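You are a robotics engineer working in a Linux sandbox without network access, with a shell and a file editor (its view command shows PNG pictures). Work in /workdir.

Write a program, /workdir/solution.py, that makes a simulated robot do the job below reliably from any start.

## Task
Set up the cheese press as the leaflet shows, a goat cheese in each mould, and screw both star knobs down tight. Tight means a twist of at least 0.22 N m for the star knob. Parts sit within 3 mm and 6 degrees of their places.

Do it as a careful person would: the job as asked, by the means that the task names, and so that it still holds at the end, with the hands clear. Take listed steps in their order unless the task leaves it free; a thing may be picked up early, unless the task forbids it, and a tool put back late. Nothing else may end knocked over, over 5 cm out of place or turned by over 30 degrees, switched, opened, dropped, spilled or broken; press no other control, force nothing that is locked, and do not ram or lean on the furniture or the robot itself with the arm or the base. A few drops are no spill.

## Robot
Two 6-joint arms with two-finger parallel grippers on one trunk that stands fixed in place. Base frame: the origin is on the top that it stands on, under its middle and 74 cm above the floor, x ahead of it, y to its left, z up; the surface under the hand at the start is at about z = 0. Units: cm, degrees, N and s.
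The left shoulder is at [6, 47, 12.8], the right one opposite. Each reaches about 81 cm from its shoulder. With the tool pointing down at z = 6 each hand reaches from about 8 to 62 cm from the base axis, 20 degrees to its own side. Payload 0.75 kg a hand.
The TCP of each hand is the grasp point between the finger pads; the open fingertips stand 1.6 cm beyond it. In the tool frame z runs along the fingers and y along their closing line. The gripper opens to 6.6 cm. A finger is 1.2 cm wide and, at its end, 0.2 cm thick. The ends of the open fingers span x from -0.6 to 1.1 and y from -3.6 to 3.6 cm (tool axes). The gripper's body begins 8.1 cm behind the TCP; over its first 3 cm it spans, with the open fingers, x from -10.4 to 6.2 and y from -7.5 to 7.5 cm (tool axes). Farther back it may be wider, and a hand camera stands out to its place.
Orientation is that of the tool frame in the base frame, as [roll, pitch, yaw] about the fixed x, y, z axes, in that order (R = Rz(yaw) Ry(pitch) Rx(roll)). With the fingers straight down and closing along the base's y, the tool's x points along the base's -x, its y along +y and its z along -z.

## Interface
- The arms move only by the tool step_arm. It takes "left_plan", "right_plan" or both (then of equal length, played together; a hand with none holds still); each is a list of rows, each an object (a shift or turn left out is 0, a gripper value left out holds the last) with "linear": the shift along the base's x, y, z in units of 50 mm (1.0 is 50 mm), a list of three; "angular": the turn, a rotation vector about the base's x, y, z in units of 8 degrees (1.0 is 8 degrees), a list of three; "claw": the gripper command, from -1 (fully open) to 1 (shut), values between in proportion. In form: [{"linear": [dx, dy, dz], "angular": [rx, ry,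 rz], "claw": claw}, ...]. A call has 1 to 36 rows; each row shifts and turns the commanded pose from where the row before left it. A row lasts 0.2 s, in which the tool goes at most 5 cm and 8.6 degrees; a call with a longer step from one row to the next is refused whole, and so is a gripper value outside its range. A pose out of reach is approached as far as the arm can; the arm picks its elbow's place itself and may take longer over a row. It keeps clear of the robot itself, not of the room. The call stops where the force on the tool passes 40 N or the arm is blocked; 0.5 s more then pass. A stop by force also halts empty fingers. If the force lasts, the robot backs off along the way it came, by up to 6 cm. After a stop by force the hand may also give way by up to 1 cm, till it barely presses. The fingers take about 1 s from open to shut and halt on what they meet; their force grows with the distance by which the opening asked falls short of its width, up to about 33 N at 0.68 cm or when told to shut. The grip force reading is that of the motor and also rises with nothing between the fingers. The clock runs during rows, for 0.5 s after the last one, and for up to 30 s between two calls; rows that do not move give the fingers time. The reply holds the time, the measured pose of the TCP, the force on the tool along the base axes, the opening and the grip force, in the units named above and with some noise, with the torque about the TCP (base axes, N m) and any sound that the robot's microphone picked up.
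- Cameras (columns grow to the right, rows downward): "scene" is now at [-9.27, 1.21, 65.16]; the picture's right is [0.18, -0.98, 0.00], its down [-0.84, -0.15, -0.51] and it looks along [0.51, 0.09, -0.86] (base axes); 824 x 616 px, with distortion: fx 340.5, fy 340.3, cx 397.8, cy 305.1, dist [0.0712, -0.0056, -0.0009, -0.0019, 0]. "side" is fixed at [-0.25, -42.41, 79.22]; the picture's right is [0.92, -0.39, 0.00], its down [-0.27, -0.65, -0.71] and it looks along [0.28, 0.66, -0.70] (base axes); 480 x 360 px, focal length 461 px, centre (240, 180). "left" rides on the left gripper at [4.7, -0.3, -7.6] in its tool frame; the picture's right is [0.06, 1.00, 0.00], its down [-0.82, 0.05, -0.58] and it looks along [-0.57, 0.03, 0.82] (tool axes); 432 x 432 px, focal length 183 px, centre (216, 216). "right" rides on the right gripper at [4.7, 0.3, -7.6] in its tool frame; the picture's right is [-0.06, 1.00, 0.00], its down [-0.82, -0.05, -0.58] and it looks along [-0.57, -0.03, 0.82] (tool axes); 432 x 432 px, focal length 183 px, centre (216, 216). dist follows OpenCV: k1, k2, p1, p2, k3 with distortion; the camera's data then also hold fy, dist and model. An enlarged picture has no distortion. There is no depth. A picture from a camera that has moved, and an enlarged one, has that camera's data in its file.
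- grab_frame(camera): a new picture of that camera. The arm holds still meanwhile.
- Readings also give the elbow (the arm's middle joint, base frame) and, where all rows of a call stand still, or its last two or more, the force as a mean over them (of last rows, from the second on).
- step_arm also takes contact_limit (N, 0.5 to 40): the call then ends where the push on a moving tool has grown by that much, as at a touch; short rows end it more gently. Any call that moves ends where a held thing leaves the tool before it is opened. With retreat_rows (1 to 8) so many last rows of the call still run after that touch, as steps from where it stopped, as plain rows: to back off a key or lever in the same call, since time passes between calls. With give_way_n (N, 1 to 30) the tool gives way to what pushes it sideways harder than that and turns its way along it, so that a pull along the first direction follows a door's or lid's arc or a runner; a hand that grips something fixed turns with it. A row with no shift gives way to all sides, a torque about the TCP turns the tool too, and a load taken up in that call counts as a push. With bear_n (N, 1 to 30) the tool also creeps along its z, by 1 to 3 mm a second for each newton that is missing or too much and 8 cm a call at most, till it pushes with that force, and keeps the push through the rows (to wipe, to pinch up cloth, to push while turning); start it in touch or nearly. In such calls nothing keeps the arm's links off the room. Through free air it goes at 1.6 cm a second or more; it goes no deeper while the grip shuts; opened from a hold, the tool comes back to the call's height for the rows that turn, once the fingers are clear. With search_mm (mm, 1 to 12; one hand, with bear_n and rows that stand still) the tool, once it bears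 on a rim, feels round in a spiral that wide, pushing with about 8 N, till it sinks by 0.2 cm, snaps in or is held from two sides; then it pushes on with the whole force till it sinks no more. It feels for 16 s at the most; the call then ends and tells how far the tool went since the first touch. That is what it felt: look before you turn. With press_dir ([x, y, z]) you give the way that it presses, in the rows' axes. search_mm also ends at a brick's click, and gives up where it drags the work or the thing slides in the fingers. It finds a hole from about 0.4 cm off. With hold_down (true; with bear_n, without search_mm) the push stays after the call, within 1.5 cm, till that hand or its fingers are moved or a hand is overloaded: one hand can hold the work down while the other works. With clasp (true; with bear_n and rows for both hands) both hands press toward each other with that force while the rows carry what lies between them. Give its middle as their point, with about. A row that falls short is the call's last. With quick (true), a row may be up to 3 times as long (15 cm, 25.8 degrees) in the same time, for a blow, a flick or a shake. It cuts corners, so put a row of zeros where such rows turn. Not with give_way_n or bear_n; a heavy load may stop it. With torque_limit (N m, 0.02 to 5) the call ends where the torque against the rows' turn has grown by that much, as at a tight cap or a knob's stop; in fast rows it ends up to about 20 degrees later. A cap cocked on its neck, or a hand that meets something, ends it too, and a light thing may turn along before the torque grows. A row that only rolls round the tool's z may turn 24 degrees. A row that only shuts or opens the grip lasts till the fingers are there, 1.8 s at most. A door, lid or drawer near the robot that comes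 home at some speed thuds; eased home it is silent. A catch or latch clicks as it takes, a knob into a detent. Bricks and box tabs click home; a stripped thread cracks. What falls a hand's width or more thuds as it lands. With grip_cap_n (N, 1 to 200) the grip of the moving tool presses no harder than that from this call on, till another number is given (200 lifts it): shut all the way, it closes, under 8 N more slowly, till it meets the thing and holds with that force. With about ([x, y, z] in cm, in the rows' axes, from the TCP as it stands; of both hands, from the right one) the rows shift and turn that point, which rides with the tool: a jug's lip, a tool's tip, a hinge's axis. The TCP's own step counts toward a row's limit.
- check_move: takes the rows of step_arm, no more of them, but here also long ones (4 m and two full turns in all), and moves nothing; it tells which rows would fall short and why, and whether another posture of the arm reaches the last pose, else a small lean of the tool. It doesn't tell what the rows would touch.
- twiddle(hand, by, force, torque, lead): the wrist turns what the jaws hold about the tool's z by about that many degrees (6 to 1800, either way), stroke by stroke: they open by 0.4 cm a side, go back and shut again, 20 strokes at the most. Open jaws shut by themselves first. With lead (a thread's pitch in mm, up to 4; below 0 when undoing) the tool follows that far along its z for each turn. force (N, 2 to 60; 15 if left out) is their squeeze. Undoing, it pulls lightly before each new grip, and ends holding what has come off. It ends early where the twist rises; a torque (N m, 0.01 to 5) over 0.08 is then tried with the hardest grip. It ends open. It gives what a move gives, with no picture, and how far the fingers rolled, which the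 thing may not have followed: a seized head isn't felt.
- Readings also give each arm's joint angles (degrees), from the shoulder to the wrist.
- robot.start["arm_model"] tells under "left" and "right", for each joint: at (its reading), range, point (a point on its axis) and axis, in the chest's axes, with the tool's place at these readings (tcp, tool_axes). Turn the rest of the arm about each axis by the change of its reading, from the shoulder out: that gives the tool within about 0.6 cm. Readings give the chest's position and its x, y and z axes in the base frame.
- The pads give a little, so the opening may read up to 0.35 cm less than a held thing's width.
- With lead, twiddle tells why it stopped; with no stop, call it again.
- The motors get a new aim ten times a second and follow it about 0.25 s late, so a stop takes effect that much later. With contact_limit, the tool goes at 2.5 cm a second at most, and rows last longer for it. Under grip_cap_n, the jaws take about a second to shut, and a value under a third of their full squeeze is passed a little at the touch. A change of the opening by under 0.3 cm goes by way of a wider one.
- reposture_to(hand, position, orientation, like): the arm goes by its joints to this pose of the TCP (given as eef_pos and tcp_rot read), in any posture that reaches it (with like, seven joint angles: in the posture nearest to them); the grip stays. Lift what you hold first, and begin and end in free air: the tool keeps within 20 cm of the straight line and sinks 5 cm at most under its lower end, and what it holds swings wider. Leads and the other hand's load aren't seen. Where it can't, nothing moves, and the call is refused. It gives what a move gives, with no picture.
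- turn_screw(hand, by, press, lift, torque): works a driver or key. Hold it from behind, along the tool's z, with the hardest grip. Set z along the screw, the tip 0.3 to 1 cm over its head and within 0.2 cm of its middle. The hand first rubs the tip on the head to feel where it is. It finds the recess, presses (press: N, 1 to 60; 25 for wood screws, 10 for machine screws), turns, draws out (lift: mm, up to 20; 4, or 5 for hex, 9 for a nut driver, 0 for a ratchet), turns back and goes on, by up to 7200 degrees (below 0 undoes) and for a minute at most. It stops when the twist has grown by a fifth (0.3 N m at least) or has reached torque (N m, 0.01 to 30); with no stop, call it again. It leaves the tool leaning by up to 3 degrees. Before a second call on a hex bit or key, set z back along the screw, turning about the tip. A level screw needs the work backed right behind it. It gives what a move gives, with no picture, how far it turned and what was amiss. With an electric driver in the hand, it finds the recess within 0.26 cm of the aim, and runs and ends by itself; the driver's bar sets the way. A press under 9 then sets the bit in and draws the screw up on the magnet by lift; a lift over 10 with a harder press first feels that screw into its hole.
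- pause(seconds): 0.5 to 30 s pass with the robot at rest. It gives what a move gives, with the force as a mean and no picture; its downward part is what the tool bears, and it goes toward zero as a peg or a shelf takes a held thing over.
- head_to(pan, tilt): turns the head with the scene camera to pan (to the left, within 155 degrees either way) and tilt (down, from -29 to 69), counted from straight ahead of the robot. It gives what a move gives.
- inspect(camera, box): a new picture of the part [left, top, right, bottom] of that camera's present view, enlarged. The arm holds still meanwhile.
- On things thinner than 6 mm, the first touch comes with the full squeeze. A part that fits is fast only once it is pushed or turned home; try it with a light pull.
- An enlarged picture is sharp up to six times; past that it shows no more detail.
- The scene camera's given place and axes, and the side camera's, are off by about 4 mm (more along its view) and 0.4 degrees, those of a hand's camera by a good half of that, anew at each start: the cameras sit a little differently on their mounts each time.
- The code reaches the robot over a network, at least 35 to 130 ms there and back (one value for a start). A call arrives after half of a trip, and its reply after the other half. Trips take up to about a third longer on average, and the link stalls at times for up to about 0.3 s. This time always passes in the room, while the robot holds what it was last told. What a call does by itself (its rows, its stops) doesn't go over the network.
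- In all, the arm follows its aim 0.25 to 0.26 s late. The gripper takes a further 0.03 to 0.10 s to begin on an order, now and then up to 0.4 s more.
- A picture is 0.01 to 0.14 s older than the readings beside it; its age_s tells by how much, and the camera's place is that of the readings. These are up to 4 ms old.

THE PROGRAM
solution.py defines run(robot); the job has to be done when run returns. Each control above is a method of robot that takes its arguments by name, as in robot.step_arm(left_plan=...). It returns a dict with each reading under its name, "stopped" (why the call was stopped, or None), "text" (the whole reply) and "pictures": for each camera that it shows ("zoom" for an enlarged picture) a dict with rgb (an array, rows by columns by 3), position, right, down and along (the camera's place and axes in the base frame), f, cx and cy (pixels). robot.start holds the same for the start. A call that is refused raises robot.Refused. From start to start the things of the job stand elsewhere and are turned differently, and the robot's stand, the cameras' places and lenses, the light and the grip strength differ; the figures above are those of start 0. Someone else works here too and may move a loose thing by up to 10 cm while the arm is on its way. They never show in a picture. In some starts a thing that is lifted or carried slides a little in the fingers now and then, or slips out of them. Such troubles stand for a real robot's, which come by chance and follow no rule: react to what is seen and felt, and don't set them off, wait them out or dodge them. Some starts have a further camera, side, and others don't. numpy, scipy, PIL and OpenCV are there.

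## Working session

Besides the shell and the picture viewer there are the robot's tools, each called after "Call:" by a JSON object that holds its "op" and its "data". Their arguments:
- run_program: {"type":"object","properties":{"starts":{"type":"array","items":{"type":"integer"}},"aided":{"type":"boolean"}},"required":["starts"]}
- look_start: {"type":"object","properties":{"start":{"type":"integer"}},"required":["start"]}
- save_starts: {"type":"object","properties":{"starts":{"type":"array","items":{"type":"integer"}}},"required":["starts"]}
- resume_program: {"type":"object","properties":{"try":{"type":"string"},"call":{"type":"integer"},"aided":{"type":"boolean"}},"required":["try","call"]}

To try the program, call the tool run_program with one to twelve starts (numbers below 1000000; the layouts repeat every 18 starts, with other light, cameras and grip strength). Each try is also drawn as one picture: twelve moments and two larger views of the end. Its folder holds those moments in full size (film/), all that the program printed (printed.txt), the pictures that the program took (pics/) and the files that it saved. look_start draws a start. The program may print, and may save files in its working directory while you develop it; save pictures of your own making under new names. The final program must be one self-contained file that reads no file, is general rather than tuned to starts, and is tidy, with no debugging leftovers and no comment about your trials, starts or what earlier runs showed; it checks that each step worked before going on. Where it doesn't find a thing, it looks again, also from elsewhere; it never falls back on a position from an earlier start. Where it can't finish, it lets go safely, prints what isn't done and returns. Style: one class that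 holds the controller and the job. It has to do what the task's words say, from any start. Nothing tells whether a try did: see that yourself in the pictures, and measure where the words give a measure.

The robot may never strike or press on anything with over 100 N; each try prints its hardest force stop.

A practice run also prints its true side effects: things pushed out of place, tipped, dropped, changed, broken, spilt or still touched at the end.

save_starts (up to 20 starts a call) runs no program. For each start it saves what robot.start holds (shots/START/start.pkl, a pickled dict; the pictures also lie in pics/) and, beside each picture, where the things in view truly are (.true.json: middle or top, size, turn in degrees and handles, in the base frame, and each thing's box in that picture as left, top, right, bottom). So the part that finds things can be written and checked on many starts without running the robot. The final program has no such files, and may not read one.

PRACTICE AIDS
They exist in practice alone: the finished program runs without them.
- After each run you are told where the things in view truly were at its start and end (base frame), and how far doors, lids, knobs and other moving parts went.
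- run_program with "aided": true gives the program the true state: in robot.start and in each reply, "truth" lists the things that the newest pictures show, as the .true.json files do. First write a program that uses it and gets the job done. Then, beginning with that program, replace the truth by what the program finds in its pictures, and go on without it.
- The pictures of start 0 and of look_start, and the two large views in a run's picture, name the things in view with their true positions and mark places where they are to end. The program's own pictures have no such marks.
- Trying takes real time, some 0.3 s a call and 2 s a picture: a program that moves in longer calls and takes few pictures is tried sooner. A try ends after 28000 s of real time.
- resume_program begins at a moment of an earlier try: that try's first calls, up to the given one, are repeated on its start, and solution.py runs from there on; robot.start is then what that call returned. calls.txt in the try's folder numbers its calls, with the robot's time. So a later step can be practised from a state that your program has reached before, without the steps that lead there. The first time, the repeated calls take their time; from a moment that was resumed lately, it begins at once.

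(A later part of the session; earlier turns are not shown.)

Call:
{"op": "run_program", "data": {"starts": [125,126,127,128,129,130,131,132,133,134,136,142]}}

```text
start 125: the program ran to its end; ended at 200 s after 165 calls; force stops 0; side effects: none; picture: runs/027_start125/film.png
truly, at the start (base frame, cm): press base middle [22.6, 0.8, 9.4], turned -91.0 degrees; drain plate middle [34.0, -1.6, 1.5], turned -88.0 degrees; cheese mould middle [21.2, 21.8, 2.8], turned -90.0 degrees; goat cheese middle [21.4, 35.6, 3.1], turned -88.0 degrees; follower middle [20.4, 49.4, 2.0], turned -114.0 degrees; cheese mould middle [28.5, 26.2, 2.8], turned -82.0 degrees; goat cheese middle [29.4, 35.9, 3.1], turned -88.0 degrees; follower middle [27.6, 47.5, 2.0], turned -88.0 degrees; cheese mould middle [41.1, 25.1, 2.8], turned -83.0 degrees; goat cheese middle [37.4, 36.3, 3.1], turned -88.0 degrees; follower middle [34.4, 50.6, 2.0], turned -86.0 degrees; press bar middle [47.0, 4.5, 0.8], turned -90.0 degrees; spring collar middle [33.5, -18.4, 0.4], turned -109.0 degrees; spring collar middle [41.2, 3.6, 0.4], turned -80.0 degrees; spring middle [30.9, 20.2, 1.8], turned -60.0 degrees; spring collar middle [41.8, -1.1, 0.4], turned -91.0 degrees
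truly, at the end (base frame, cm): press base middle [22.6, 0.8, 9.4], turned -91.0 degrees; drain plate middle [34.0, -1.6, 1.5], turned -88.0 degrees; cheese mould middle [21.2, 21.8, 2.8], turned -90.0 degrees; goat cheese middle [21.4, 35.6, 3.1], turned -88.0 degrees; follower middle [22.6, 0.8, 4.4], turned -167.0 degrees; cheese mould middle [28.5, 26.2, 2.8], turned -82.0 degrees; goat cheese middle [29.4, 35.9, 3.1], turned -88.0 degrees; follower middle [22.6, 7.5, 4.4], turned -120.0 degrees; cheese mould middle [41.1, 25.1, 2.8], turned -83.0 degrees; goat cheese middle [37.4, 36.3, 3.1], turned -88.0 degrees; follower middle [22.5, -6.0, 4.4], turned -132.0 degrees; press bar middle [47.0, 4.5, 0.8], turned -90.0 degrees; spring collar middle [33.5, -18.4, 0.4], turned -109.0 degrees; spring collar middle [41.2, 3.6, 0.4], turned -80.0 degrees; spring middle [30.9, 20.2, 1.8], turned -60.0 degrees; spring collar middle [41.8, -1.1, 0.4], turned -91.0 degrees

start 126: the program ran to its end; ended at 418 s after 254 calls; force stops 0; side effects: none; picture: runs/027_start126/film.png
truly, at the start (base frame, cm): press base middle [19.7, 5.5, 9.4], turned -80.0 degrees; drain plate middle [34.2, -1.7, 1.5], turned -90.0 degrees; cheese mould middle [10.8, 29.1, 2.8], turned -74.0 degrees; goat cheese middle [22.7, 36.6, 3.1], turned -92.0 degrees; follower middle [20.2, 46.2, 2.0], turned -99.0 degrees; cheese mould middle [28.9, 26.7, 2.8], turned -84.0 degrees; goat cheese middle [30.7, 36.4, 3.1], turned -92.0 degrees; follower middle [27.7, 45.9, 2.0], turned -78.0 degrees; cheese mould middle [36.3, 24.8, 2.8], turned -91.0 degrees; goat cheese middle [38.7, 36.2, 3.1], turned -92.0 degrees; follower middle [38.7, 47.2, 2.0], turned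 -85.0 degrees; press bar middle [46.3, 4.5, 0.8], turned -92.0 degrees; spring collar middle [38.2, -16.7, 0.4], turned -108.0 degrees; spring collar middle [40.7, 3.9, 0.4], turned -96.0 degrees; spring middle [37.2, 16.7, 1.8], turned -79.0 degrees; spring collar middle [40.9, -1.2, 0.4], turned -99.0 degrees
truly, at the end (base frame, cm): press base middle [19.7, 5.5, 9.4], turned -80.0 degrees; drain plate middle [34.2, -1.7, 1.5], turned -90.0 degrees; cheese mould middle [10.8, 29.1, 2.8], turned -74.0 degrees; goat cheese middle [22.7, 36.6, 3.1], turned -92.0 degrees; follower middle [20.2, 46.2, 2.0], turned -99.0 degrees; cheese mould middle [28.9, 26.7, 2.8], turned -84.0 degrees; goat cheese middle [30.7, 36.4, 3.1], turned -92.0 degrees; follower middle [27.7, 45.9, 2.0], turned -78.0 degrees; cheese mould middle [36.3, 24.8, 2.8], turned -91.0 degrees; goat cheese middle [38.7, 36.2, 3.1], turned -92.0 degrees; follower middle [35.6, 12.5, 1.6], turned -124.0 degrees; press bar middle [46.3, 4.5, 0.8], turned -92.0 degrees; spring collar middle [38.2, -16.7, 0.4], turned -108.0 degrees; spring collar middle [40.7, 3.9, 0.4], turned -96.0 degrees; spring middle [28.2, 2.7, 1.8], turned 11.0 degrees; spring collar middle [40.9, -1.2, 0.4], turned -99.0 degrees

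start 127: the program ran to its end; ended at 194 s after 166 calls; force stops 0; side effects: none; picture: runs/027_start127/film.png
truly, at the start (base frame, cm): press base middle [20.8, 1.6, 9.4], turned -95.0 degrees; drain plate middle [33.8, -5.2, 1.5], turned -86.0 degrees; cheese mould middle [17.3, 22.6, 2.8], turned -89.0 degrees; goat cheese middle [19.8, 36.2, 3.1], turned -90.0 degrees; follower middle [21.7, 49.6, 2.0], turned -101.0 degrees; cheese mould middle [25.3, 26.8, 2.8], turned -93.0 degrees; goat cheese middle [27.8, 36.2, 3.1], turned -90.0 degrees; follower middle [29.1, 45.3, 2.0], turned -72.0 degrees; cheese mould middle [32.9, 26.3, 2.8], turned -111.0 degrees; goat cheese middle [35.8, 36.1, 3.1], turned -90.0 degrees; follower middle [41.0, 45.9, 2.0], turned -103.0 degrees; press bar middle [46.3, 4.1, 0.8], turned -92.0 degrees; spring collar middle [40.5, -10.2, 0.4], turned -92.0 degrees; spring collar middle [40.9, 3.0, 0.4], turned -84.0 degrees; spring middle [35.2, 17.3, 1.8], turned -68.0 degrees; spring collar middle [40.7, -2.9, 0.4], turned -85.0 degrees
truly, at the end (base frame, cm): press base middle [20.8, 1.6, 9.4], turned -95.0 degrees; drain plate middle [33.8, -5.2, 1.5], turned -86.0 degrees; cheese mould middle [17.3, 22.6, 2.8], turned -89.0 degrees; goat cheese middle [19.8, 36.2, 3.1], turned -90.0 degrees; follower middle [21.4, 8.1, 4.4], turned 179.0 degrees; cheese mould middle [25.3, 26.8, 2.8], turned -93.0 degrees; goat cheese middle [27.8, 36.2, 3.1], turned -90.0 degrees; follower middle [20.8, 1.5, 4.4], turned -138.0 degrees; cheese mould middle [32.9, 26.3, 2.8], turned -111.0 degrees; goat cheese middle [35.8, 36.1, 3.1], turned -90.0 degrees; follower middle [20.4, -5.1, 4.4], turned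 -155.0 degrees; press bar middle [46.3, 4.1, 0.8], turned -92.0 degrees; spring collar middle [40.5, -10.2, 0.4], turned -92.0 degrees; spring collar middle [40.9, 3.0, 0.4], turned -84.0 degrees; spring middle [35.2, 17.3, 1.8], turned -68.0 degrees; spring collar middle [40.7, -2.9, 0.4], turned -85.0 degrees

start 128: the program ran to its end; ended at 59 s after 42 calls; force stops 0; side effects: cp knob0 is still touched; picture: runs/027_start128/film.png
truly, at the start (base frame, cm): press base middle [17.2, 5.8, 9.4], turned -80.0 degrees; drain plate middle [33.3, -4.4, 1.5], turned -85.0 degrees; cheese mould middle [15.6, 30.3, 2.8], turned -112.0 degrees; goat cheese middle [26.9, 35.2, 3.1], turned -87.0 degrees; follower middle [20.3, 46.5, 2.0], turned -92.0 degrees; cheese mould middle [28.0, 26.6, 2.8], turned -90.0 degrees; goat cheese middle [34.9, 35.7, 3.1], turned -87.0 degrees; follower middle [30.2, 47.5, 2.0], turned -96.0 degrees; cheese mould middle [37.6, 26.1, 2.8], turned -86.0 degrees; goat cheese middle [42.9, 36.1, 3.1], turned -87.0 degrees; follower middle [37.4, 47.7, 2.0], turned -67.0 degrees; press bar middle [46.2, 5.4, 0.8], turned -89.0 degrees; spring collar middle [40.8, -9.3, 0.4], turned -109.0 degrees; spring collar middle [40.7, 3.2, 0.4], turned -69.0 degrees; spring middle [37.9, 14.8, 1.8], turned -103.0 degrees; spring collar middle [40.9, -3.5, 0.4], turned -90.0 degrees
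truly, at the end (base frame, cm): press base middle [17.2, 5.8, 9.4], turned -80.0 degrees; drain plate middle [33.3, -4.4, 1.5], turned -85.0 degrees; cheese mould middle [15.6, 30.3, 2.8], turned -112.0 degrees; goat cheese middle [26.9, 35.2, 3.1], turned -87.0 degrees; follower middle [20.3, 46.5, 2.0], turned -92.0 degrees; cheese mould middle [28.0, 26.6, 2.8], turned -90.0 degrees; goat cheese middle [34.9, 35.7, 3.1], turned -87.0 degrees; follower middle [30.2, 47.5, 2.0], turned -96.0 degrees; cheese mould middle [37.6, 26.1, 2.8], turned -86.0 degrees; goat cheese middle [42.9, 36.1, 3.1], turned -87.0 degrees; follower middle [37.4, 47.7, 2.0], turned -67.0 degrees; press bar middle [46.2, 5.4, 0.8], turned -89.0 degrees; spring collar middle [40.8, -9.3, 0.4], turned -109.0 degrees; spring collar middle [40.7, 3.2, 0.4], turned -69.0 degrees; spring middle [37.9, 14.8, 1.8], turned -103.0 degrees; spring collar middle [40.9, -3.5, 0.4], turned -90.0 degrees

start 129: the program ran to its end; ended at 39 s after 34 calls; force stops 0; side effects: cp knob1 is still touched; picture: runs/027_start129/film.png
truly, at the start (base frame, cm): press base middle [17.5, 4.7, 9.4], turned -108.0 degrees; drain plate middle [33.5, 0.4, 1.5], turned -87.0 degrees; cheese mould middle [18.3, 26.1, 2.8], turned -88.0 degrees; goat cheese middle [20.5, 36.0, 3.1], turned -90.0 degrees; follower middle [19.9, 45.3, 2.0], turned -52.0 degrees; cheese mould middle [26.3, 27.0, 2.8], turned -85.0 degrees; goat cheese middle [28.5, 36.0, 3.1], turned -90.0 degrees; follower middle [30.0, 47.2, 2.0], turned -87.0 degrees; cheese mould middle [36.3, 26.1, 2.8], turned -96.0 degrees; goat cheese middle [36.5, 36.0, 3.1], turned -90.0 degrees; follower middle [39.5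, 49.0, 2.0], turned -112.0 degrees; press bar middle [46.8, 1.9, 0.8], turned -90.0 degrees; spring collar middle [37.3, -15.2, 0.4], turned -95.0 degrees; spring collar middle [41.4, 3.4, 0.4], turned -99.0 degrees; spring middle [40.3, 15.5, 1.8], turned -86.0 degrees; spring collar middle [41.1, -2.6, 0.4], turned -104.0 degrees
truly, at the end (base frame, cm): press base middle [17.5, 4.7, 9.4], turned -108.0 degrees; drain plate middle [33.5, 0.4, 1.5], turned -87.0 degrees; cheese mould middle [18.3, 26.1, 2.8], turned -88.0 degrees; goat cheese middle [20.5, 36.0, 3.1], turned -90.0 degrees; follower middle [19.9, 45.3, 2.0], turned -52.0 degrees; cheese mould middle [26.3, 27.0, 2.8], turned -85.0 degrees; goat cheese middle [28.5, 36.0, 3.1], turned -90.0 degrees; follower middle [30.0, 47.2, 2.0], turned -87.0 degrees; cheese mould middle [36.3, 26.1, 2.8], turned -96.0 degrees; goat cheese middle [36.5, 36.0, 3.1], turned -90.0 degrees; follower middle [39.5, 49.0, 2.0], turned -112.0 degrees; press bar middle [46.8, 1.9, 0.8], turned -90.0 degrees; spring collar middle [37.3, -15.2, 0.4], turned -95.0 degrees; spring collar middle [41.4, 3.4, 0.4], turned -99.0 degrees; spring middle [40.3, 15.5, 1.8], turned -86.0 degrees; spring collar middle [41.1, -2.6, 0.4], turned -104.0 degrees

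start 130: the program ran to its end; ended at 431 s after 205 calls; force stops 0; side effects: none; picture: runs/027_start130/film.png
truly, at the start (base frame, cm): press base middle [17.6, 2.6, 9.4], turned -87.0 degrees; drain plate middle [30.7, -5.6, 1.5], turned -88.0 degrees; cheese mould middle [17.7, 23.5, 2.8], turned -83.0 degrees; goat cheese middle [18.0, 35.8, 3.1], turned -91.0 degrees; follower middle [20.8, 48.4, 2.0], turned -82.0 degrees; cheese mould middle [28.9, 26.3, 2.8], turned -83.0 degrees; goat cheese middle [26.0, 35.7, 3.1], turned -91.0 degrees; follower middle [28.6, 44.8, 2.0], turned -118.0 degrees; cheese mould middle [36.5, 26.6, 2.8], turned -90.0 degrees; goat cheese middle [34.0, 35.5, 3.1], turned -91.0 degrees; follower middle [40.2, 45.2, 2.0], turned -82.0 degrees; press bar middle [46.7, 4.1, 0.8], turned -89.0 degrees; spring collar middle [38.7, -12.9, 0.4], turned -113.0 degrees; spring collar middle [39.4, 1.5, 0.4], turned -110.0 degrees; spring middle [37.2, 17.8, 1.8], turned -102.0 degrees; spring collar middle [41.2, -6.3, 0.4], turned -98.0 degrees
truly, at the end (base frame, cm): press base middle [17.9, 2.5, 9.4], turned -86.0 degrees; drain plate middle [30.7, -5.6, 1.5], turned -88.0 degrees; cheese mould middle [17.7, 23.5, 2.8], turned -83.0 degrees; goat cheese middle [18.0, 35.8, 3.1], turned -91.0 degrees; follower middle [20.8, 48.4, 2.0], turned -82.0 degrees; cheese mould middle [28.9, 26.3, 2.8], turned -83.0 degrees; goat cheese middle [26.0, 35.7, 3.1], turned -91.0 degrees; follower middle [28.6, 44.8, 2.0], turned -118.0 degrees; cheese mould middle [36.5, 26.6, 2.8], turned -90.0 degrees; goat cheese middle [34.0, 35.5, 3.1], turned -91.0 degrees; follower middle [40.2, 45.2, 2.0], turned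 -82.0 degrees; press bar middle [46.7, 4.1, 0.8], turned -89.0 degrees; spring collar middle [38.7, -12.9, 0.4], turned -113.0 degrees; spring collar middle [39.4, 1.5, 0.4], turned -110.0 degrees; spring middle [37.2, 17.8, 1.8], turned -102.0 degrees; spring collar middle [41.2, -6.3, 0.4], turned -98.0 degrees

start 131: the program ran to its end; ended at 443 s after 341 calls; force stops 0; side effects: none; picture: runs/027_start131/film.png
truly, at the start (base frame, cm): press base middle [19.4, 1.6, 9.4], turned -83.0 degrees; drain plate middle [33.5, -1.3, 1.5], turned -88.0 degrees; cheese mould middle [17.0, 25.5, 2.8], turned -123.0 degrees; goat cheese middle [20.5, 36.0, 3.1], turned -90.0 degrees; follower middle [22.0, 46.2, 2.0], turned -89.0 degrees; cheese mould middle [28.4, 27.0, 2.8], turned -77.0 degrees; goat cheese middle [28.5, 36.0, 3.1], turned -90.0 degrees; follower middle [29.7, 45.6, 2.0], turned -88.0 degrees; cheese mould middle [35.8, 22.5, 2.8], turned -88.0 degrees; goat cheese middle [36.5, 36.0, 3.1], turned -90.0 degrees; follower middle [46.9, 42.8, 2.0], turned -88.0 degrees; press bar middle [46.0, -2.2, 0.8], turned -89.0 degrees; spring collar middle [34.1, -20.5, 0.4], turned -120.0 degrees; spring collar middle [40.8, 3.3, 0.4], turned -90.0 degrees; spring middle [39.5, 12.7, 1.8], turned -98.0 degrees; spring collar middle [40.6, -3.5, 0.4], turned -94.0 degrees
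truly, at the end (base frame, cm): press base middle [19.6, 1.5, 9.4], turned -84.0 degrees; drain plate middle [33.5, -1.3, 1.5], turned -88.0 degrees; cheese mould middle [17.0, 25.5, 2.8], turned -123.0 degrees; goat cheese middle [20.5, 36.0, 3.1], turned -90.0 degrees; follower middle [22.0, 46.2, 2.0], turned -89.0 degrees; cheese mould middle [28.4, 27.0, 2.8], turned -77.0 degrees; goat cheese middle [28.5, 36.0, 3.1], turned -90.0 degrees; follower middle [29.7, 45.6, 2.0], turned -88.0 degrees; cheese mould middle [35.8, 22.5, 2.8], turned -88.0 degrees; goat cheese middle [36.5, 36.0, 3.1], turned -90.0 degrees; follower middle [46.9, 42.8, 2.0], turned -88.0 degrees; press bar middle [46.0, -2.2, 0.8], turned -89.0 degrees; spring collar middle [34.1, -20.5, 0.4], turned -120.0 degrees; spring collar middle [40.8, 3.3, 0.4], turned -90.0 degrees; spring middle [39.5, 12.7, 1.8], turned -98.0 degrees; spring collar middle [40.6, -3.5, 0.4], turned -94.0 degrees

start 132: the program ran to its end; ended at 421 s after 302 calls; force stops 0; side effects: none; picture: runs/027_start132/film.png
truly, at the start (base frame, cm): press base middle [17.4, 5.9, 9.4], turned -89.0 degrees; drain plate middle [32.9, 2.2, 1.5], turned -100.0 degrees; cheese mould middle [18.2, 26.3, 2.8], turned -87.0 degrees; goat cheese middle [20.6, 35.1, 3.1], turned -88.0 degrees; follower middle [19.4, 44.6, 2.0], turned -109.0 degrees; cheese mould middle [29.2, 26.1, 2.8], turned -84.0 degrees; goat cheese middle [28.6, 35.4, 3.1], turned -88.0 degrees; follower middle [28.5, 45.4, 2.0], turned -113.0 degrees; cheese mould middle [36.5, 26.6, 2.8], turned -90.0 degrees; goat cheese middle [36.6, 35.6, 3.1], turned -88.0 degrees; follower middle [47.6, 41.1, 2.0],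 turned -103.0 degrees; press bar middle [46.1, -0.6, 0.8], turned -90.0 degrees; spring collar middle [34.5, -20.8, 0.4], turned -65.0 degrees; spring collar middle [40.9, 2.5, 0.4], turned -90.0 degrees; spring middle [40.5, 15.4, 1.8], turned -94.0 degrees; spring collar middle [40.8, -5.4, 0.4], turned -88.0 degrees
truly, at the end (base frame, cm): press base middle [17.4, 5.9, 9.4], turned -89.0 degrees; drain plate middle [8.5, -17.9, 1.5], turned -30.0 degrees; cheese mould middle [18.2, 26.3, 2.8], turned -87.0 degrees; goat cheese middle [20.6, 35.1, 3.1], turned -88.0 degrees; follower middle [19.4, 44.6, 2.0], turned -109.0 degrees; cheese mould middle [29.2, 26.1, 2.8], turned -84.0 degrees; goat cheese middle [28.6, 35.4, 3.1], turned -88.0 degrees; follower middle [28.5, 45.4, 2.0], turned -113.0 degrees; cheese mould middle [36.5, 26.6, 2.8], turned -90.0 degrees; goat cheese middle [36.6, 35.6, 3.1], turned -88.0 degrees; follower middle [47.6, 41.1, 2.0], turned -103.0 degrees; press bar middle [46.1, -0.6, 0.8], turned -90.0 degrees; spring collar middle [34.5, -20.8, 0.4], turned -65.0 degrees; spring collar middle [26.2, 2.9, 0.4], turned -62.0 degrees; spring middle [17.8, -7.7, 4.8], turned -128.0 degrees; spring collar middle [40.8, -5.4, 0.4], turned -88.0 degrees

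start 133: the program ran to its end; ended at 300 s after 207 calls; force stops 1, the hardest at 49 N; side effects: none; picture: runs/027_start133/film.png
truly, at the start (base frame, cm): press base middle [18.1, 4.7, 9.4], turned -103.0 degrees; drain plate middle [33.2, 1.6, 1.5], turned -95.0 degrees; cheese mould middle [14.7, 26.8, 2.8], turned -104.0 degrees; goat cheese middle [24.2, 35.5, 3.1], turned -87.0 degrees; follower middle [14.8, 35.8, 2.0], turned -77.0 degrees; cheese mould middle [29.1, 26.3, 2.8], turned -93.0 degrees; goat cheese middle [32.2, 35.9, 3.1], turned -87.0 degrees; follower middle [20.5, 47.0, 2.0], turned -90.0 degrees; cheese mould middle [39.8, 26.3, 2.8], turned -98.0 degrees; goat cheese middle [40.2, 36.4, 3.1], turned -87.0 degrees; follower middle [36.3, 46.6, 2.0], turned -76.0 degrees; press bar middle [47.0, 4.5, 0.8], turned -90.0 degrees; spring collar middle [39.3, -15.7, 0.4], turned -73.0 degrees; spring collar middle [40.5, 3.2, 0.4], turned -86.0 degrees; spring middle [36.8, 17.4, 1.8], turned -119.0 degrees; spring collar middle [41.5, -6.1, 0.4], turned -78.0 degrees
truly, at the end (base frame, cm): press base middle [18.1, 4.7, 9.4], turned -103.0 degrees; drain plate middle [33.2, 1.6, 1.5], turned -95.0 degrees; cheese mould middle [14.7, 26.8, 2.8], turned -104.0 degrees; goat cheese middle [24.2, 35.5, 3.1], turned -87.0 degrees; follower middle [14.8, 35.8, 2.0], turned -77.0 degrees; cheese mould middle [29.1, 26.3, 2.8], turned -93.0 degrees; goat cheese middle [32.2, 35.9, 3.1], turned -87.0 degrees; follower middle [20.5, 47.0, 2.0], turned -90.0 degrees; cheese mould middle [39.8, 26.3, 2.8], turned -98.0 degrees; goat cheese middle [40.2, 36.4, 3.1], turned -87.0 degrees; follower middle [36.3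, 46.6, 2.0], turned -76.0 degrees; press bar middle [47.0, 4.5, 0.8], turned -90.0 degrees; spring collar middle [15.1, -8.5, 3.4], turned -40.0 degrees; spring collar middle [40.5, 3.2, 0.4], turned -86.0 degrees; spring middle [36.8, 17.4, 1.8], turned -119.0 degrees; spring collar middle [41.5, -6.1, 0.4], turned -78.0 degrees

start 134: the program ran to its end; ended at 118 s after 134 calls; force stops 0; side effects: cp bar is still touched; picture: runs/027_start134/film.png
truly, at the start (base frame, cm): press base middle [16.9, 3.4, 9.4], turned -74.0 degrees; drain plate middle [33.0, 0.2, 1.5], turned -94.0 degrees; cheese mould middle [16.7, 26.0, 2.8], turned -65.0 degrees; goat cheese middle [19.0, 36.3, 3.1], turned -89.0 degrees; follower middle [20.3, 46.6, 2.0], turned -64.0 degrees; cheese mould middle [25.5, 26.5, 2.8], turned -69.0 degrees; goat cheese middle [27.0, 36.5, 3.1], turned -89.0 degrees; follower middle [28.7, 45.3, 2.0], turned -94.0 degrees; cheese mould middle [34.4, 26.5, 2.8], turned -97.0 degrees; goat cheese middle [35.0, 36.7, 3.1], turned -89.0 degrees; follower middle [37.0, 49.8, 2.0], turned -118.0 degrees; press bar middle [46.5, -0.2, 0.8], turned -91.0 degrees; spring collar middle [29.6, -21.0, 0.4], turned -103.0 degrees; spring collar middle [40.2, 3.6, 0.4], turned -81.0 degrees; spring middle [39.6, 15.4, 1.8], turned -123.0 degrees; spring collar middle [40.7, -1.5, 0.4], turned -90.0 degrees
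truly, at the end (base frame, cm): press base middle [16.9, 3.3, 9.4], turned -74.0 degrees; drain plate middle [33.0, 0.2, 1.5], turned -94.0 degrees; cheese mould middle [16.7, 26.0, 2.8], turned -65.0 degrees; goat cheese middle [19.0, 36.3, 3.1], turned -89.0 degrees; follower middle [20.3, 46.6, 2.0], turned -64.0 degrees; cheese mould middle [25.5, 26.5, 2.8], turned -69.0 degrees; goat cheese middle [27.0, 36.5, 3.1], turned -89.0 degrees; follower middle [28.7, 45.3, 2.0], turned -94.0 degrees; cheese mould middle [34.4, 26.5, 2.8], turned -97.0 degrees; goat cheese middle [35.0, 36.7, 3.1], turned -89.0 degrees; follower middle [37.0, 49.8, 2.0], turned -118.0 degrees; press bar middle [16.9, 3.3, 11.8], turned -74.0 degrees; spring collar middle [29.6, -21.0, 0.4], turned -103.0 degrees; spring collar middle [40.2, 3.6, 0.4], turned -81.0 degrees; spring middle [39.6, 15.4, 1.8], turned -123.0 degrees; spring collar middle [40.7, -1.5, 0.4], turned -90.0 degrees

start 136: the program ran to its end; ended at 106 s after 123 calls; force stops 0; side effects: cp bar is still touched; picture: runs/027_start136/film.png
truly, at the start (base frame, cm): press base middle [20.0, 4.7, 9.4], turned -98.0 degrees; drain plate middle [34.1, 0.3, 1.5], turned -91.0 degrees; cheese mould middle [16.1, 25.5, 2.8], turned -86.0 degrees; goat cheese middle [21.3, 36.7, 3.1], turned -91.0 degrees; follower middle [10.4, 35.1, 2.0], turned -76.0 degrees; cheese mould middle [26.9, 25.7, 2.8], turned -82.0 degrees; goat cheese middle [29.3, 36.6, 3.1], turned -91.0 degrees; follower middle [28.1, 45.4, 2.0], turned -73.0 degrees; cheese mould middle [35.4, 25.3, 2.8], turned -111.0 degrees; goat cheese middle [37.3, 36.4, 3.1], turned -91.0 degrees; follower middle [37.8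, 49.0, 2.0], turned -118.0 degrees; press bar middle [47.5, 3.3, 0.8], turned -90.0 degrees; spring collar middle [34.9, -20.0, 0.4], turned -82.0 degrees; spring collar middle [42.3, 3.6, 0.4], turned -100.0 degrees; spring middle [43.1, 14.6, 1.8], turned -76.0 degrees; spring collar middle [29.7, -16.1, 0.4], turned -122.0 degrees
truly, at the end (base frame, cm): press base middle [20.0, 4.6, 9.4], turned -98.0 degrees; drain plate middle [34.1, 0.3, 1.5], turned -91.0 degrees; cheese mould middle [16.1, 25.5, 2.8], turned -86.0 degrees; goat cheese middle [21.3, 36.7, 3.1], turned -91.0 degrees; follower middle [10.4, 35.1, 2.0], turned -76.0 degrees; cheese mould middle [26.9, 25.7, 2.8], turned -82.0 degrees; goat cheese middle [29.3, 36.6, 3.1], turned -91.0 degrees; follower middle [28.1, 45.4, 2.0], turned -73.0 degrees; cheese mould middle [35.4, 25.3, 2.8], turned -111.0 degrees; goat cheese middle [37.3, 36.4, 3.1], turned -91.0 degrees; follower middle [37.8, 49.0, 2.0], turned -118.0 degrees; press bar middle [20.0, 4.7, 11.8], turned -98.0 degrees; spring collar middle [34.9, -20.0, 0.4], turned -82.0 degrees; spring collar middle [42.3, 3.6, 0.4], turned -100.0 degrees; spring middle [43.1, 14.6, 1.8], turned -76.0 degrees; spring collar middle [29.7, -16.1, 0.4], turned -122.0 degrees

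start 142: the program ran to its end; ended at 68 s after 72 calls; force stops 0; side effects: cp bar is still touched; picture: runs/027_start142/film.png
truly, at the start (base frame, cm): press base middle [21.7, 3.9, 9.4], turned -98.0 degrees; drain plate middle [38.7, 2.5, 1.5], turned -86.0 degrees; cheese mould middle [21.0, 26.9, 2.8], turned -69.0 degrees; goat cheese middle [25.5, 36.0, 3.1], turned -90.0 degrees; follower middle [21.4, 46.6, 2.0], turned -94.0 degrees; cheese mould middle [33.9, 26.3, 2.8], turned -85.0 degrees; goat cheese middle [33.5, 36.0, 3.1], turned -90.0 degrees; follower middle [30.3, 46.1, 2.0], turned -88.0 degrees; cheese mould middle [44.3, 25.8, 2.8], turned -120.0 degrees; goat cheese middle [41.5, 36.0, 3.1], turned -90.0 degrees; follower middle [51.7, 33.4, 2.0], turned -81.0 degrees; press bar middle [52.0, 4.5, 0.8], turned -90.0 degrees; spring collar middle [38.5, -21.1, 0.4], turned -74.0 degrees; spring collar middle [46.0, 3.4, 0.4], turned -104.0 degrees; spring middle [45.1, 13.3, 1.8], turned -86.0 degrees; spring collar middle [36.5, -13.4, 0.4], turned -101.0 degrees
truly, at the end (base frame, cm): press base middle [21.7, 3.9, 9.4], turned -98.0 degrees; drain plate middle [38.7, 2.5, 1.5], turned -86.0 degrees; cheese mould middle [21.0, 26.9, 2.8], turned -69.0 degrees; goat cheese middle [25.5, 36.0, 3.1], turned -90.0 degrees; follower middle [21.4, 46.6, 2.0], turned -94.0 degrees; cheese mould middle [33.9, 26.3, 2.8], turned -85.0 degrees; goat cheese middle [33.5, 36.0, 3.1], turned -90.0 degrees; follower middle [30.3, 46.1, 2.0], turned -88.0 degrees; cheese mould middle [44.3, 25.8, 2.8], turned -120.0 degrees; goat cheese middle [41.5, 36.0, 3.1], turned -90.0 degrees; follower middle [51.7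, 33.4, 2.0], turned -81.0 degrees; press bar middle [21.7, 4.0, 12.0], turned -98.0 degrees; spring collar middle [38.5, -21.1, 0.4], turned -74.0 degrees; spring collar middle [46.0, 3.4, 0.4], turned -104.0 degrees; spring middle [45.1, 13.3, 1.8], turned -86.0 degrees; spring collar middle [36.5, -13.4, 0.4], turned -101.0 degrees
```

```bash
cd /workdir; for s in 128 129; do echo == $s; grep -v " steer \| lower " runs/027_start$s/log.txt | tail -25 | cut -c1-220; tail -5 runs/027_start$s/printed.txt | cut -c1-300; done
```

```text
== 128
  42   59     in hand [ 0.    0.01 -0.17 -0.15 -0.06  0.11] 0.96 75
Traceback (most recent call last):
  File "solution.py", line 2267, in run
    job.work()
    ~~~~~~~~^^
  File "solution.py", line 2090, in work
    fine = self.attempt(self.advance, not fine)
  File "solution.py", line 2080, in attempt
    action(*arguments)
    ~~~~~~^^^^^^^^^^^^
  File "solution.py", line 2064, in advance
    self.fill(self.open_slots()[0])
    ~~~~~~~~~^^^^^^^^^^^^^^^^^^^^^^
  File "solution.py", line 1937, in fill
    self.carry(way)
    ~~~~~~~~~~^^^^^
  File "solution.py", line 1900, in carry
    self.trouble(way)  # DBG
    ~~~~~~~~~~~~^^^^^
  File "solution.py", line 2214, in _trouble
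    self.travel(arm, min(Ts, key=lambda x: x[0])[1] @ arm.grip)
                     ~~~^^^^^^^^^^^^^^^^^^^^^^^^
ValueError: min() iterable argument is empty

END 42 58.8
== 129
  34   39     in hand [ 0.17 -0.01  0.03  0.36 -0.17 -0.44] 1.0 76
Traceback (most recent call last):
  File "solution.py", line 2267, in run
    job.work()
    ~~~~~~~~^^
  File "solution.py", line 2090, in work
    fine = self.attempt(self.advance, not fine)
  File "solution.py", line 2080, in attempt
    action(*arguments)
    ~~~~~~^^^^^^^^^^^^
  File "solution.py", line 2064, in advance
    self.fill(self.open_slots()[0])
    ~~~~~~~~~^^^^^^^^^^^^^^^^^^^^^^
  File "solution.py", line 1937, in fill
    self.carry(way)
    ~~~~~~~~~~^^^^^
  File "solution.py", line 1900, in carry
    self.trouble(way)  # DBG
    ~~~~~~~~~~~~^^^^^
  File "solution.py", line 2214, in _trouble
    self.travel(arm, min(Ts, key=lambda x: x[0])[1] @ arm.grip)
                     ~~~^^^^^^^^^^^^^^^^^^^^^^^^
ValueError: min() iterable argument is empty

END 34 39.0
```

```bash
cd /workdir; cat src/z_dev.py
```

```text
# ---- development only
import pickle, glob, os, traceback, time
LOG = open('log.txt', 'w')
_print = print


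def print(*a, **k):
    _print(*a, file=LOG, flush=True)


np.set_printoptions(precision=2, suppress=True, linewidth=200)


class Counter:
    def __init__(self, robot):
        self._r, self.n, self.last, self.start, self.Refused = robot, 0, robot.start, robot.start, robot.Refused
        self.truth = {}

    def __getattr__(self, name):
        f = getattr(self._r, name)

        def call(**kw):
            self.n += 1
            r = f(**kw)
            if 'clock' in r:
                self.last = r
            if name in ('twiddle',) or r.get('stopped') or 'ound' in r.get('text', ''):
                print('     <%d %s: %s>' % (self.n, name, ' | '.join(l for l in r['text'].split('\n') if not l.startswith(('left_', 'right_', 'chest', 'head', 'clock', 'left j', 'right j')))))
            if r.get('truth'):
                self.truth = r['truth']
            return r
        return call


def _log(self, *a):
    print('%4d %4.0f' % (self.robot.n, self.robot.last['clock']), *a, flush=True)


def _draw(self, views, parts):
    os.makedirs('ov', exist_ok=True)
    ims = []
    for view in views:
        im = np.clip((view.rgb / 255) ** 0.8 * 255, 0, 255).astype(np.uint8)
        im[view.free == 0] = im[view.free == 0] * 0.75
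        for p in parts:
            l = outline(view, p, parts)
            if len(l.P):
                off, cl = nearest_edges(view, p.kind, l, 2)
                for (u, v), o, c in zip(l.uv, off, cl):
                    cv2.circle(im, (int(u * 16), int(v * 16)), 10, (0, 255, 0) if c > 0 and abs(o) < .9 else (255, 0, 255), -1, cv2.LINE_AA, 4)
        ims.append(im)
    k = 0
    while os.path.exists('ov/%04d_%d.jpg' % (self.robot.n, k)):
        k += 1
    cv2.imwrite('ov/%04d_%d.jpg' % (self.robot.n, k), np.hstack(ims)[..., ::-1], [1, 90])
    pickle.dump(dict(views=[dict(T=v.T, f=v.f, centre=v.centre) for v in views], parts=[(p.kind, p.T, p.state) for p in parts], clock=self.robot.last['clock'], truth=self.robot.truth,
                     arms=[dict(vars(a)) for a in self.arms]), open('ov/%04d_%d.pkl' % (self.robot.n, k), 'wb'))


def _key(r):
    return '%.1f_%.2f_%.2f' % (r['clock'], r['left_eef_pos'][0], r['right_eef_pos'][0])


def _checkpoint(self, tag):
    self.note(self.robot.pause(seconds=0.5))
    os.makedirs('ck', exist_ok=True)
    pickle.dump((self.robot.n, self.robot.last['clock'], self.robot.last['left_eef_pos'] + self.robot.last['right_eef_pos'], {k: v for k, v in vars(self).items() if k not in ('robot', 'head') and not callable(v)}, self.head and (self.head.T, self.head.f, self.head.centre, self.head.free.shape)), open('ck/%04d.pkl' % self.robot.n, 'wb'))
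    self.log('======== checkpoint', tag)
    if TEST.get('slide') and not COUNT.get('slid'):
        COUNT['slid'] = 1
        way_out = self.way_out
        self.way_out = lambda part: (*way_out(part)[:2], np.array(TEST['slide'][1], float))
        part = [p for p in self.parts if p.kind == TEST['slide'][0]][0]
        try:
            self.slide_free(part)
        finally:
            del self.way_out
    if tag in (STOP_AT, TEST.get('stop')) or self.robot.last['clock'] > TEST.get('limit', 9e9):
        raise SystemExit


def _record(self, arm, *a):
    with open('plays.pkl', 'ab') as f:
        pickle.dump((self.robot.n, arm.name, *a, arm.q, play_of(arm, arm.q), arm.held and arm.held.kind, self.robot.last[arm.name + '_contact_force']), f)


TEST = TESTS.get(int(os.getcwd().split('start')[-1]) if 'start' in os.getcwd() else -1, {})
COUNT = {}


def _trouble(self, way):
    kind, arm = way.slot.kind, way.arm
    COUNT[kind] = COUNT.get(kind, 0) + 1
    for k, n, share in TEST.get('drops', []):
        if (k, n) == (kind, COUNT[kind]):
            cost, facing = self.stance_at(arm, way.slot, arm.grip)
            goal = shifted(facing, (0, 0, way.slot.mouth + 3.5)) @ arm.grip
            if isinstance(share, tuple) and len(share) == 5:
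                Ts = [pose(share[:3], (0, 0, a)) @ inv(pose(turn=(0, 0, 0))) @ pose(turn=(0, s * share[4], 0)) for a in range(0, 360, 15) for s in (-1, 1)]
                Ts = [(strain(arm, T @ arm.grip, 0), T) for T in Ts if posture_at(arm, T @ arm.grip) is not None]
                self.travel(arm, min(Ts, key=lambda x: x[0])[1] @ arm.grip)
            elif isinstance(share, tuple):
                B = self.slots[0].part.T
                B = B @ pose(turn=(0, 0, 180 * (B[0, 1] < 0)))
                T = B @ pose(share[:3], (0, 0, share[3]))
                T = min((T, T @ pose(turn=(0, 0, 180))), key=lambda T: norm(gap(T, arm.held.T)[3:]))
                self.travel(arm, shifted(T, (0, 0, 3)) @ arm.grip)
                self.steer(arm, T @ arm.grip, 0.3)
            else:
                path = self.route(arm, arm.q, posture_at(arm, goal)) or [arm.q]
                self.play(arm, path[:max(1, int(share * len(path)))])
            self.log('DROP', kind, arm.held.T[:3, 3])
            self.robot.step_arm(**{arm.name + '_plan': [{'claw': -1}]})
            self.step(arm, [{'claw': 1}])


CheesePress.record, CheesePress.trouble = _record, _trouble
CheesePress.log, CheesePress.draw, CheesePress.checkpoint = _log, _draw, _checkpoint


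def run(robot):
    robot = Counter(robot)
    job = CheesePress(robot)
    if TEST.get('only'):
        job.slots = [s for s in job.slots if s.kind in ('base', TEST['only'])]
    if TEST.get('only') == 'follower':
        for k, s in zip((1, 0, -1), job.slots[1:]):
            s.on, s.T, s.mouth = job.slots[0], pose((k * 6.6, 0, BASE_TOP)), 0.7
    if TEST.get('only') == 'bar':
        def release(arm, slot):
            if slot.on:
                raise SystemExit
            CheesePress.release(job, arm, slot)
        job.release = release
    if TEST.get('block'):
        def plan(slot):
            if any(p.kind == TEST['block'] and p.state == 'stray' for p in job.parts) and not COUNT.get('freed'):
                return Record(cost=np.inf)
            return CheesePress.plan(job, slot)

        def slide_free(part):
            COUNT['freed'] = 1
            CheesePress.slide_free(job, part)
        job.plan, job.slide_free = plan, slide_free
    try:
        if robot.start['clock'] > 0:
            here = np.array(robot.start['left_eef_pos'] + robot.start['right_eef_pos'])
            cks = [pickle.load(open(f, 'rb')) for f in sorted(glob.glob('/workdir/runs/*/ck/*.pkl'))]
            n, _, _, state, head = min((c for c in cks if len(c) == 5), key=lambda c: abs(c[1] - robot.start['clock']) * .1 + np.abs(here - c[2]).sum())
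            vars(job).update(state)
            job.head = Record(T=head[0], f=head[1], centre=head[2], free=np.ones(head[3], np.uint8))
            robot.n = n
            job.note(robot.start)
        job.work()
    except SystemExit:
        pass
    except Exception:
        print(traceback.format_exc())
    print('END', robot.n, robot.last['clock'])
```

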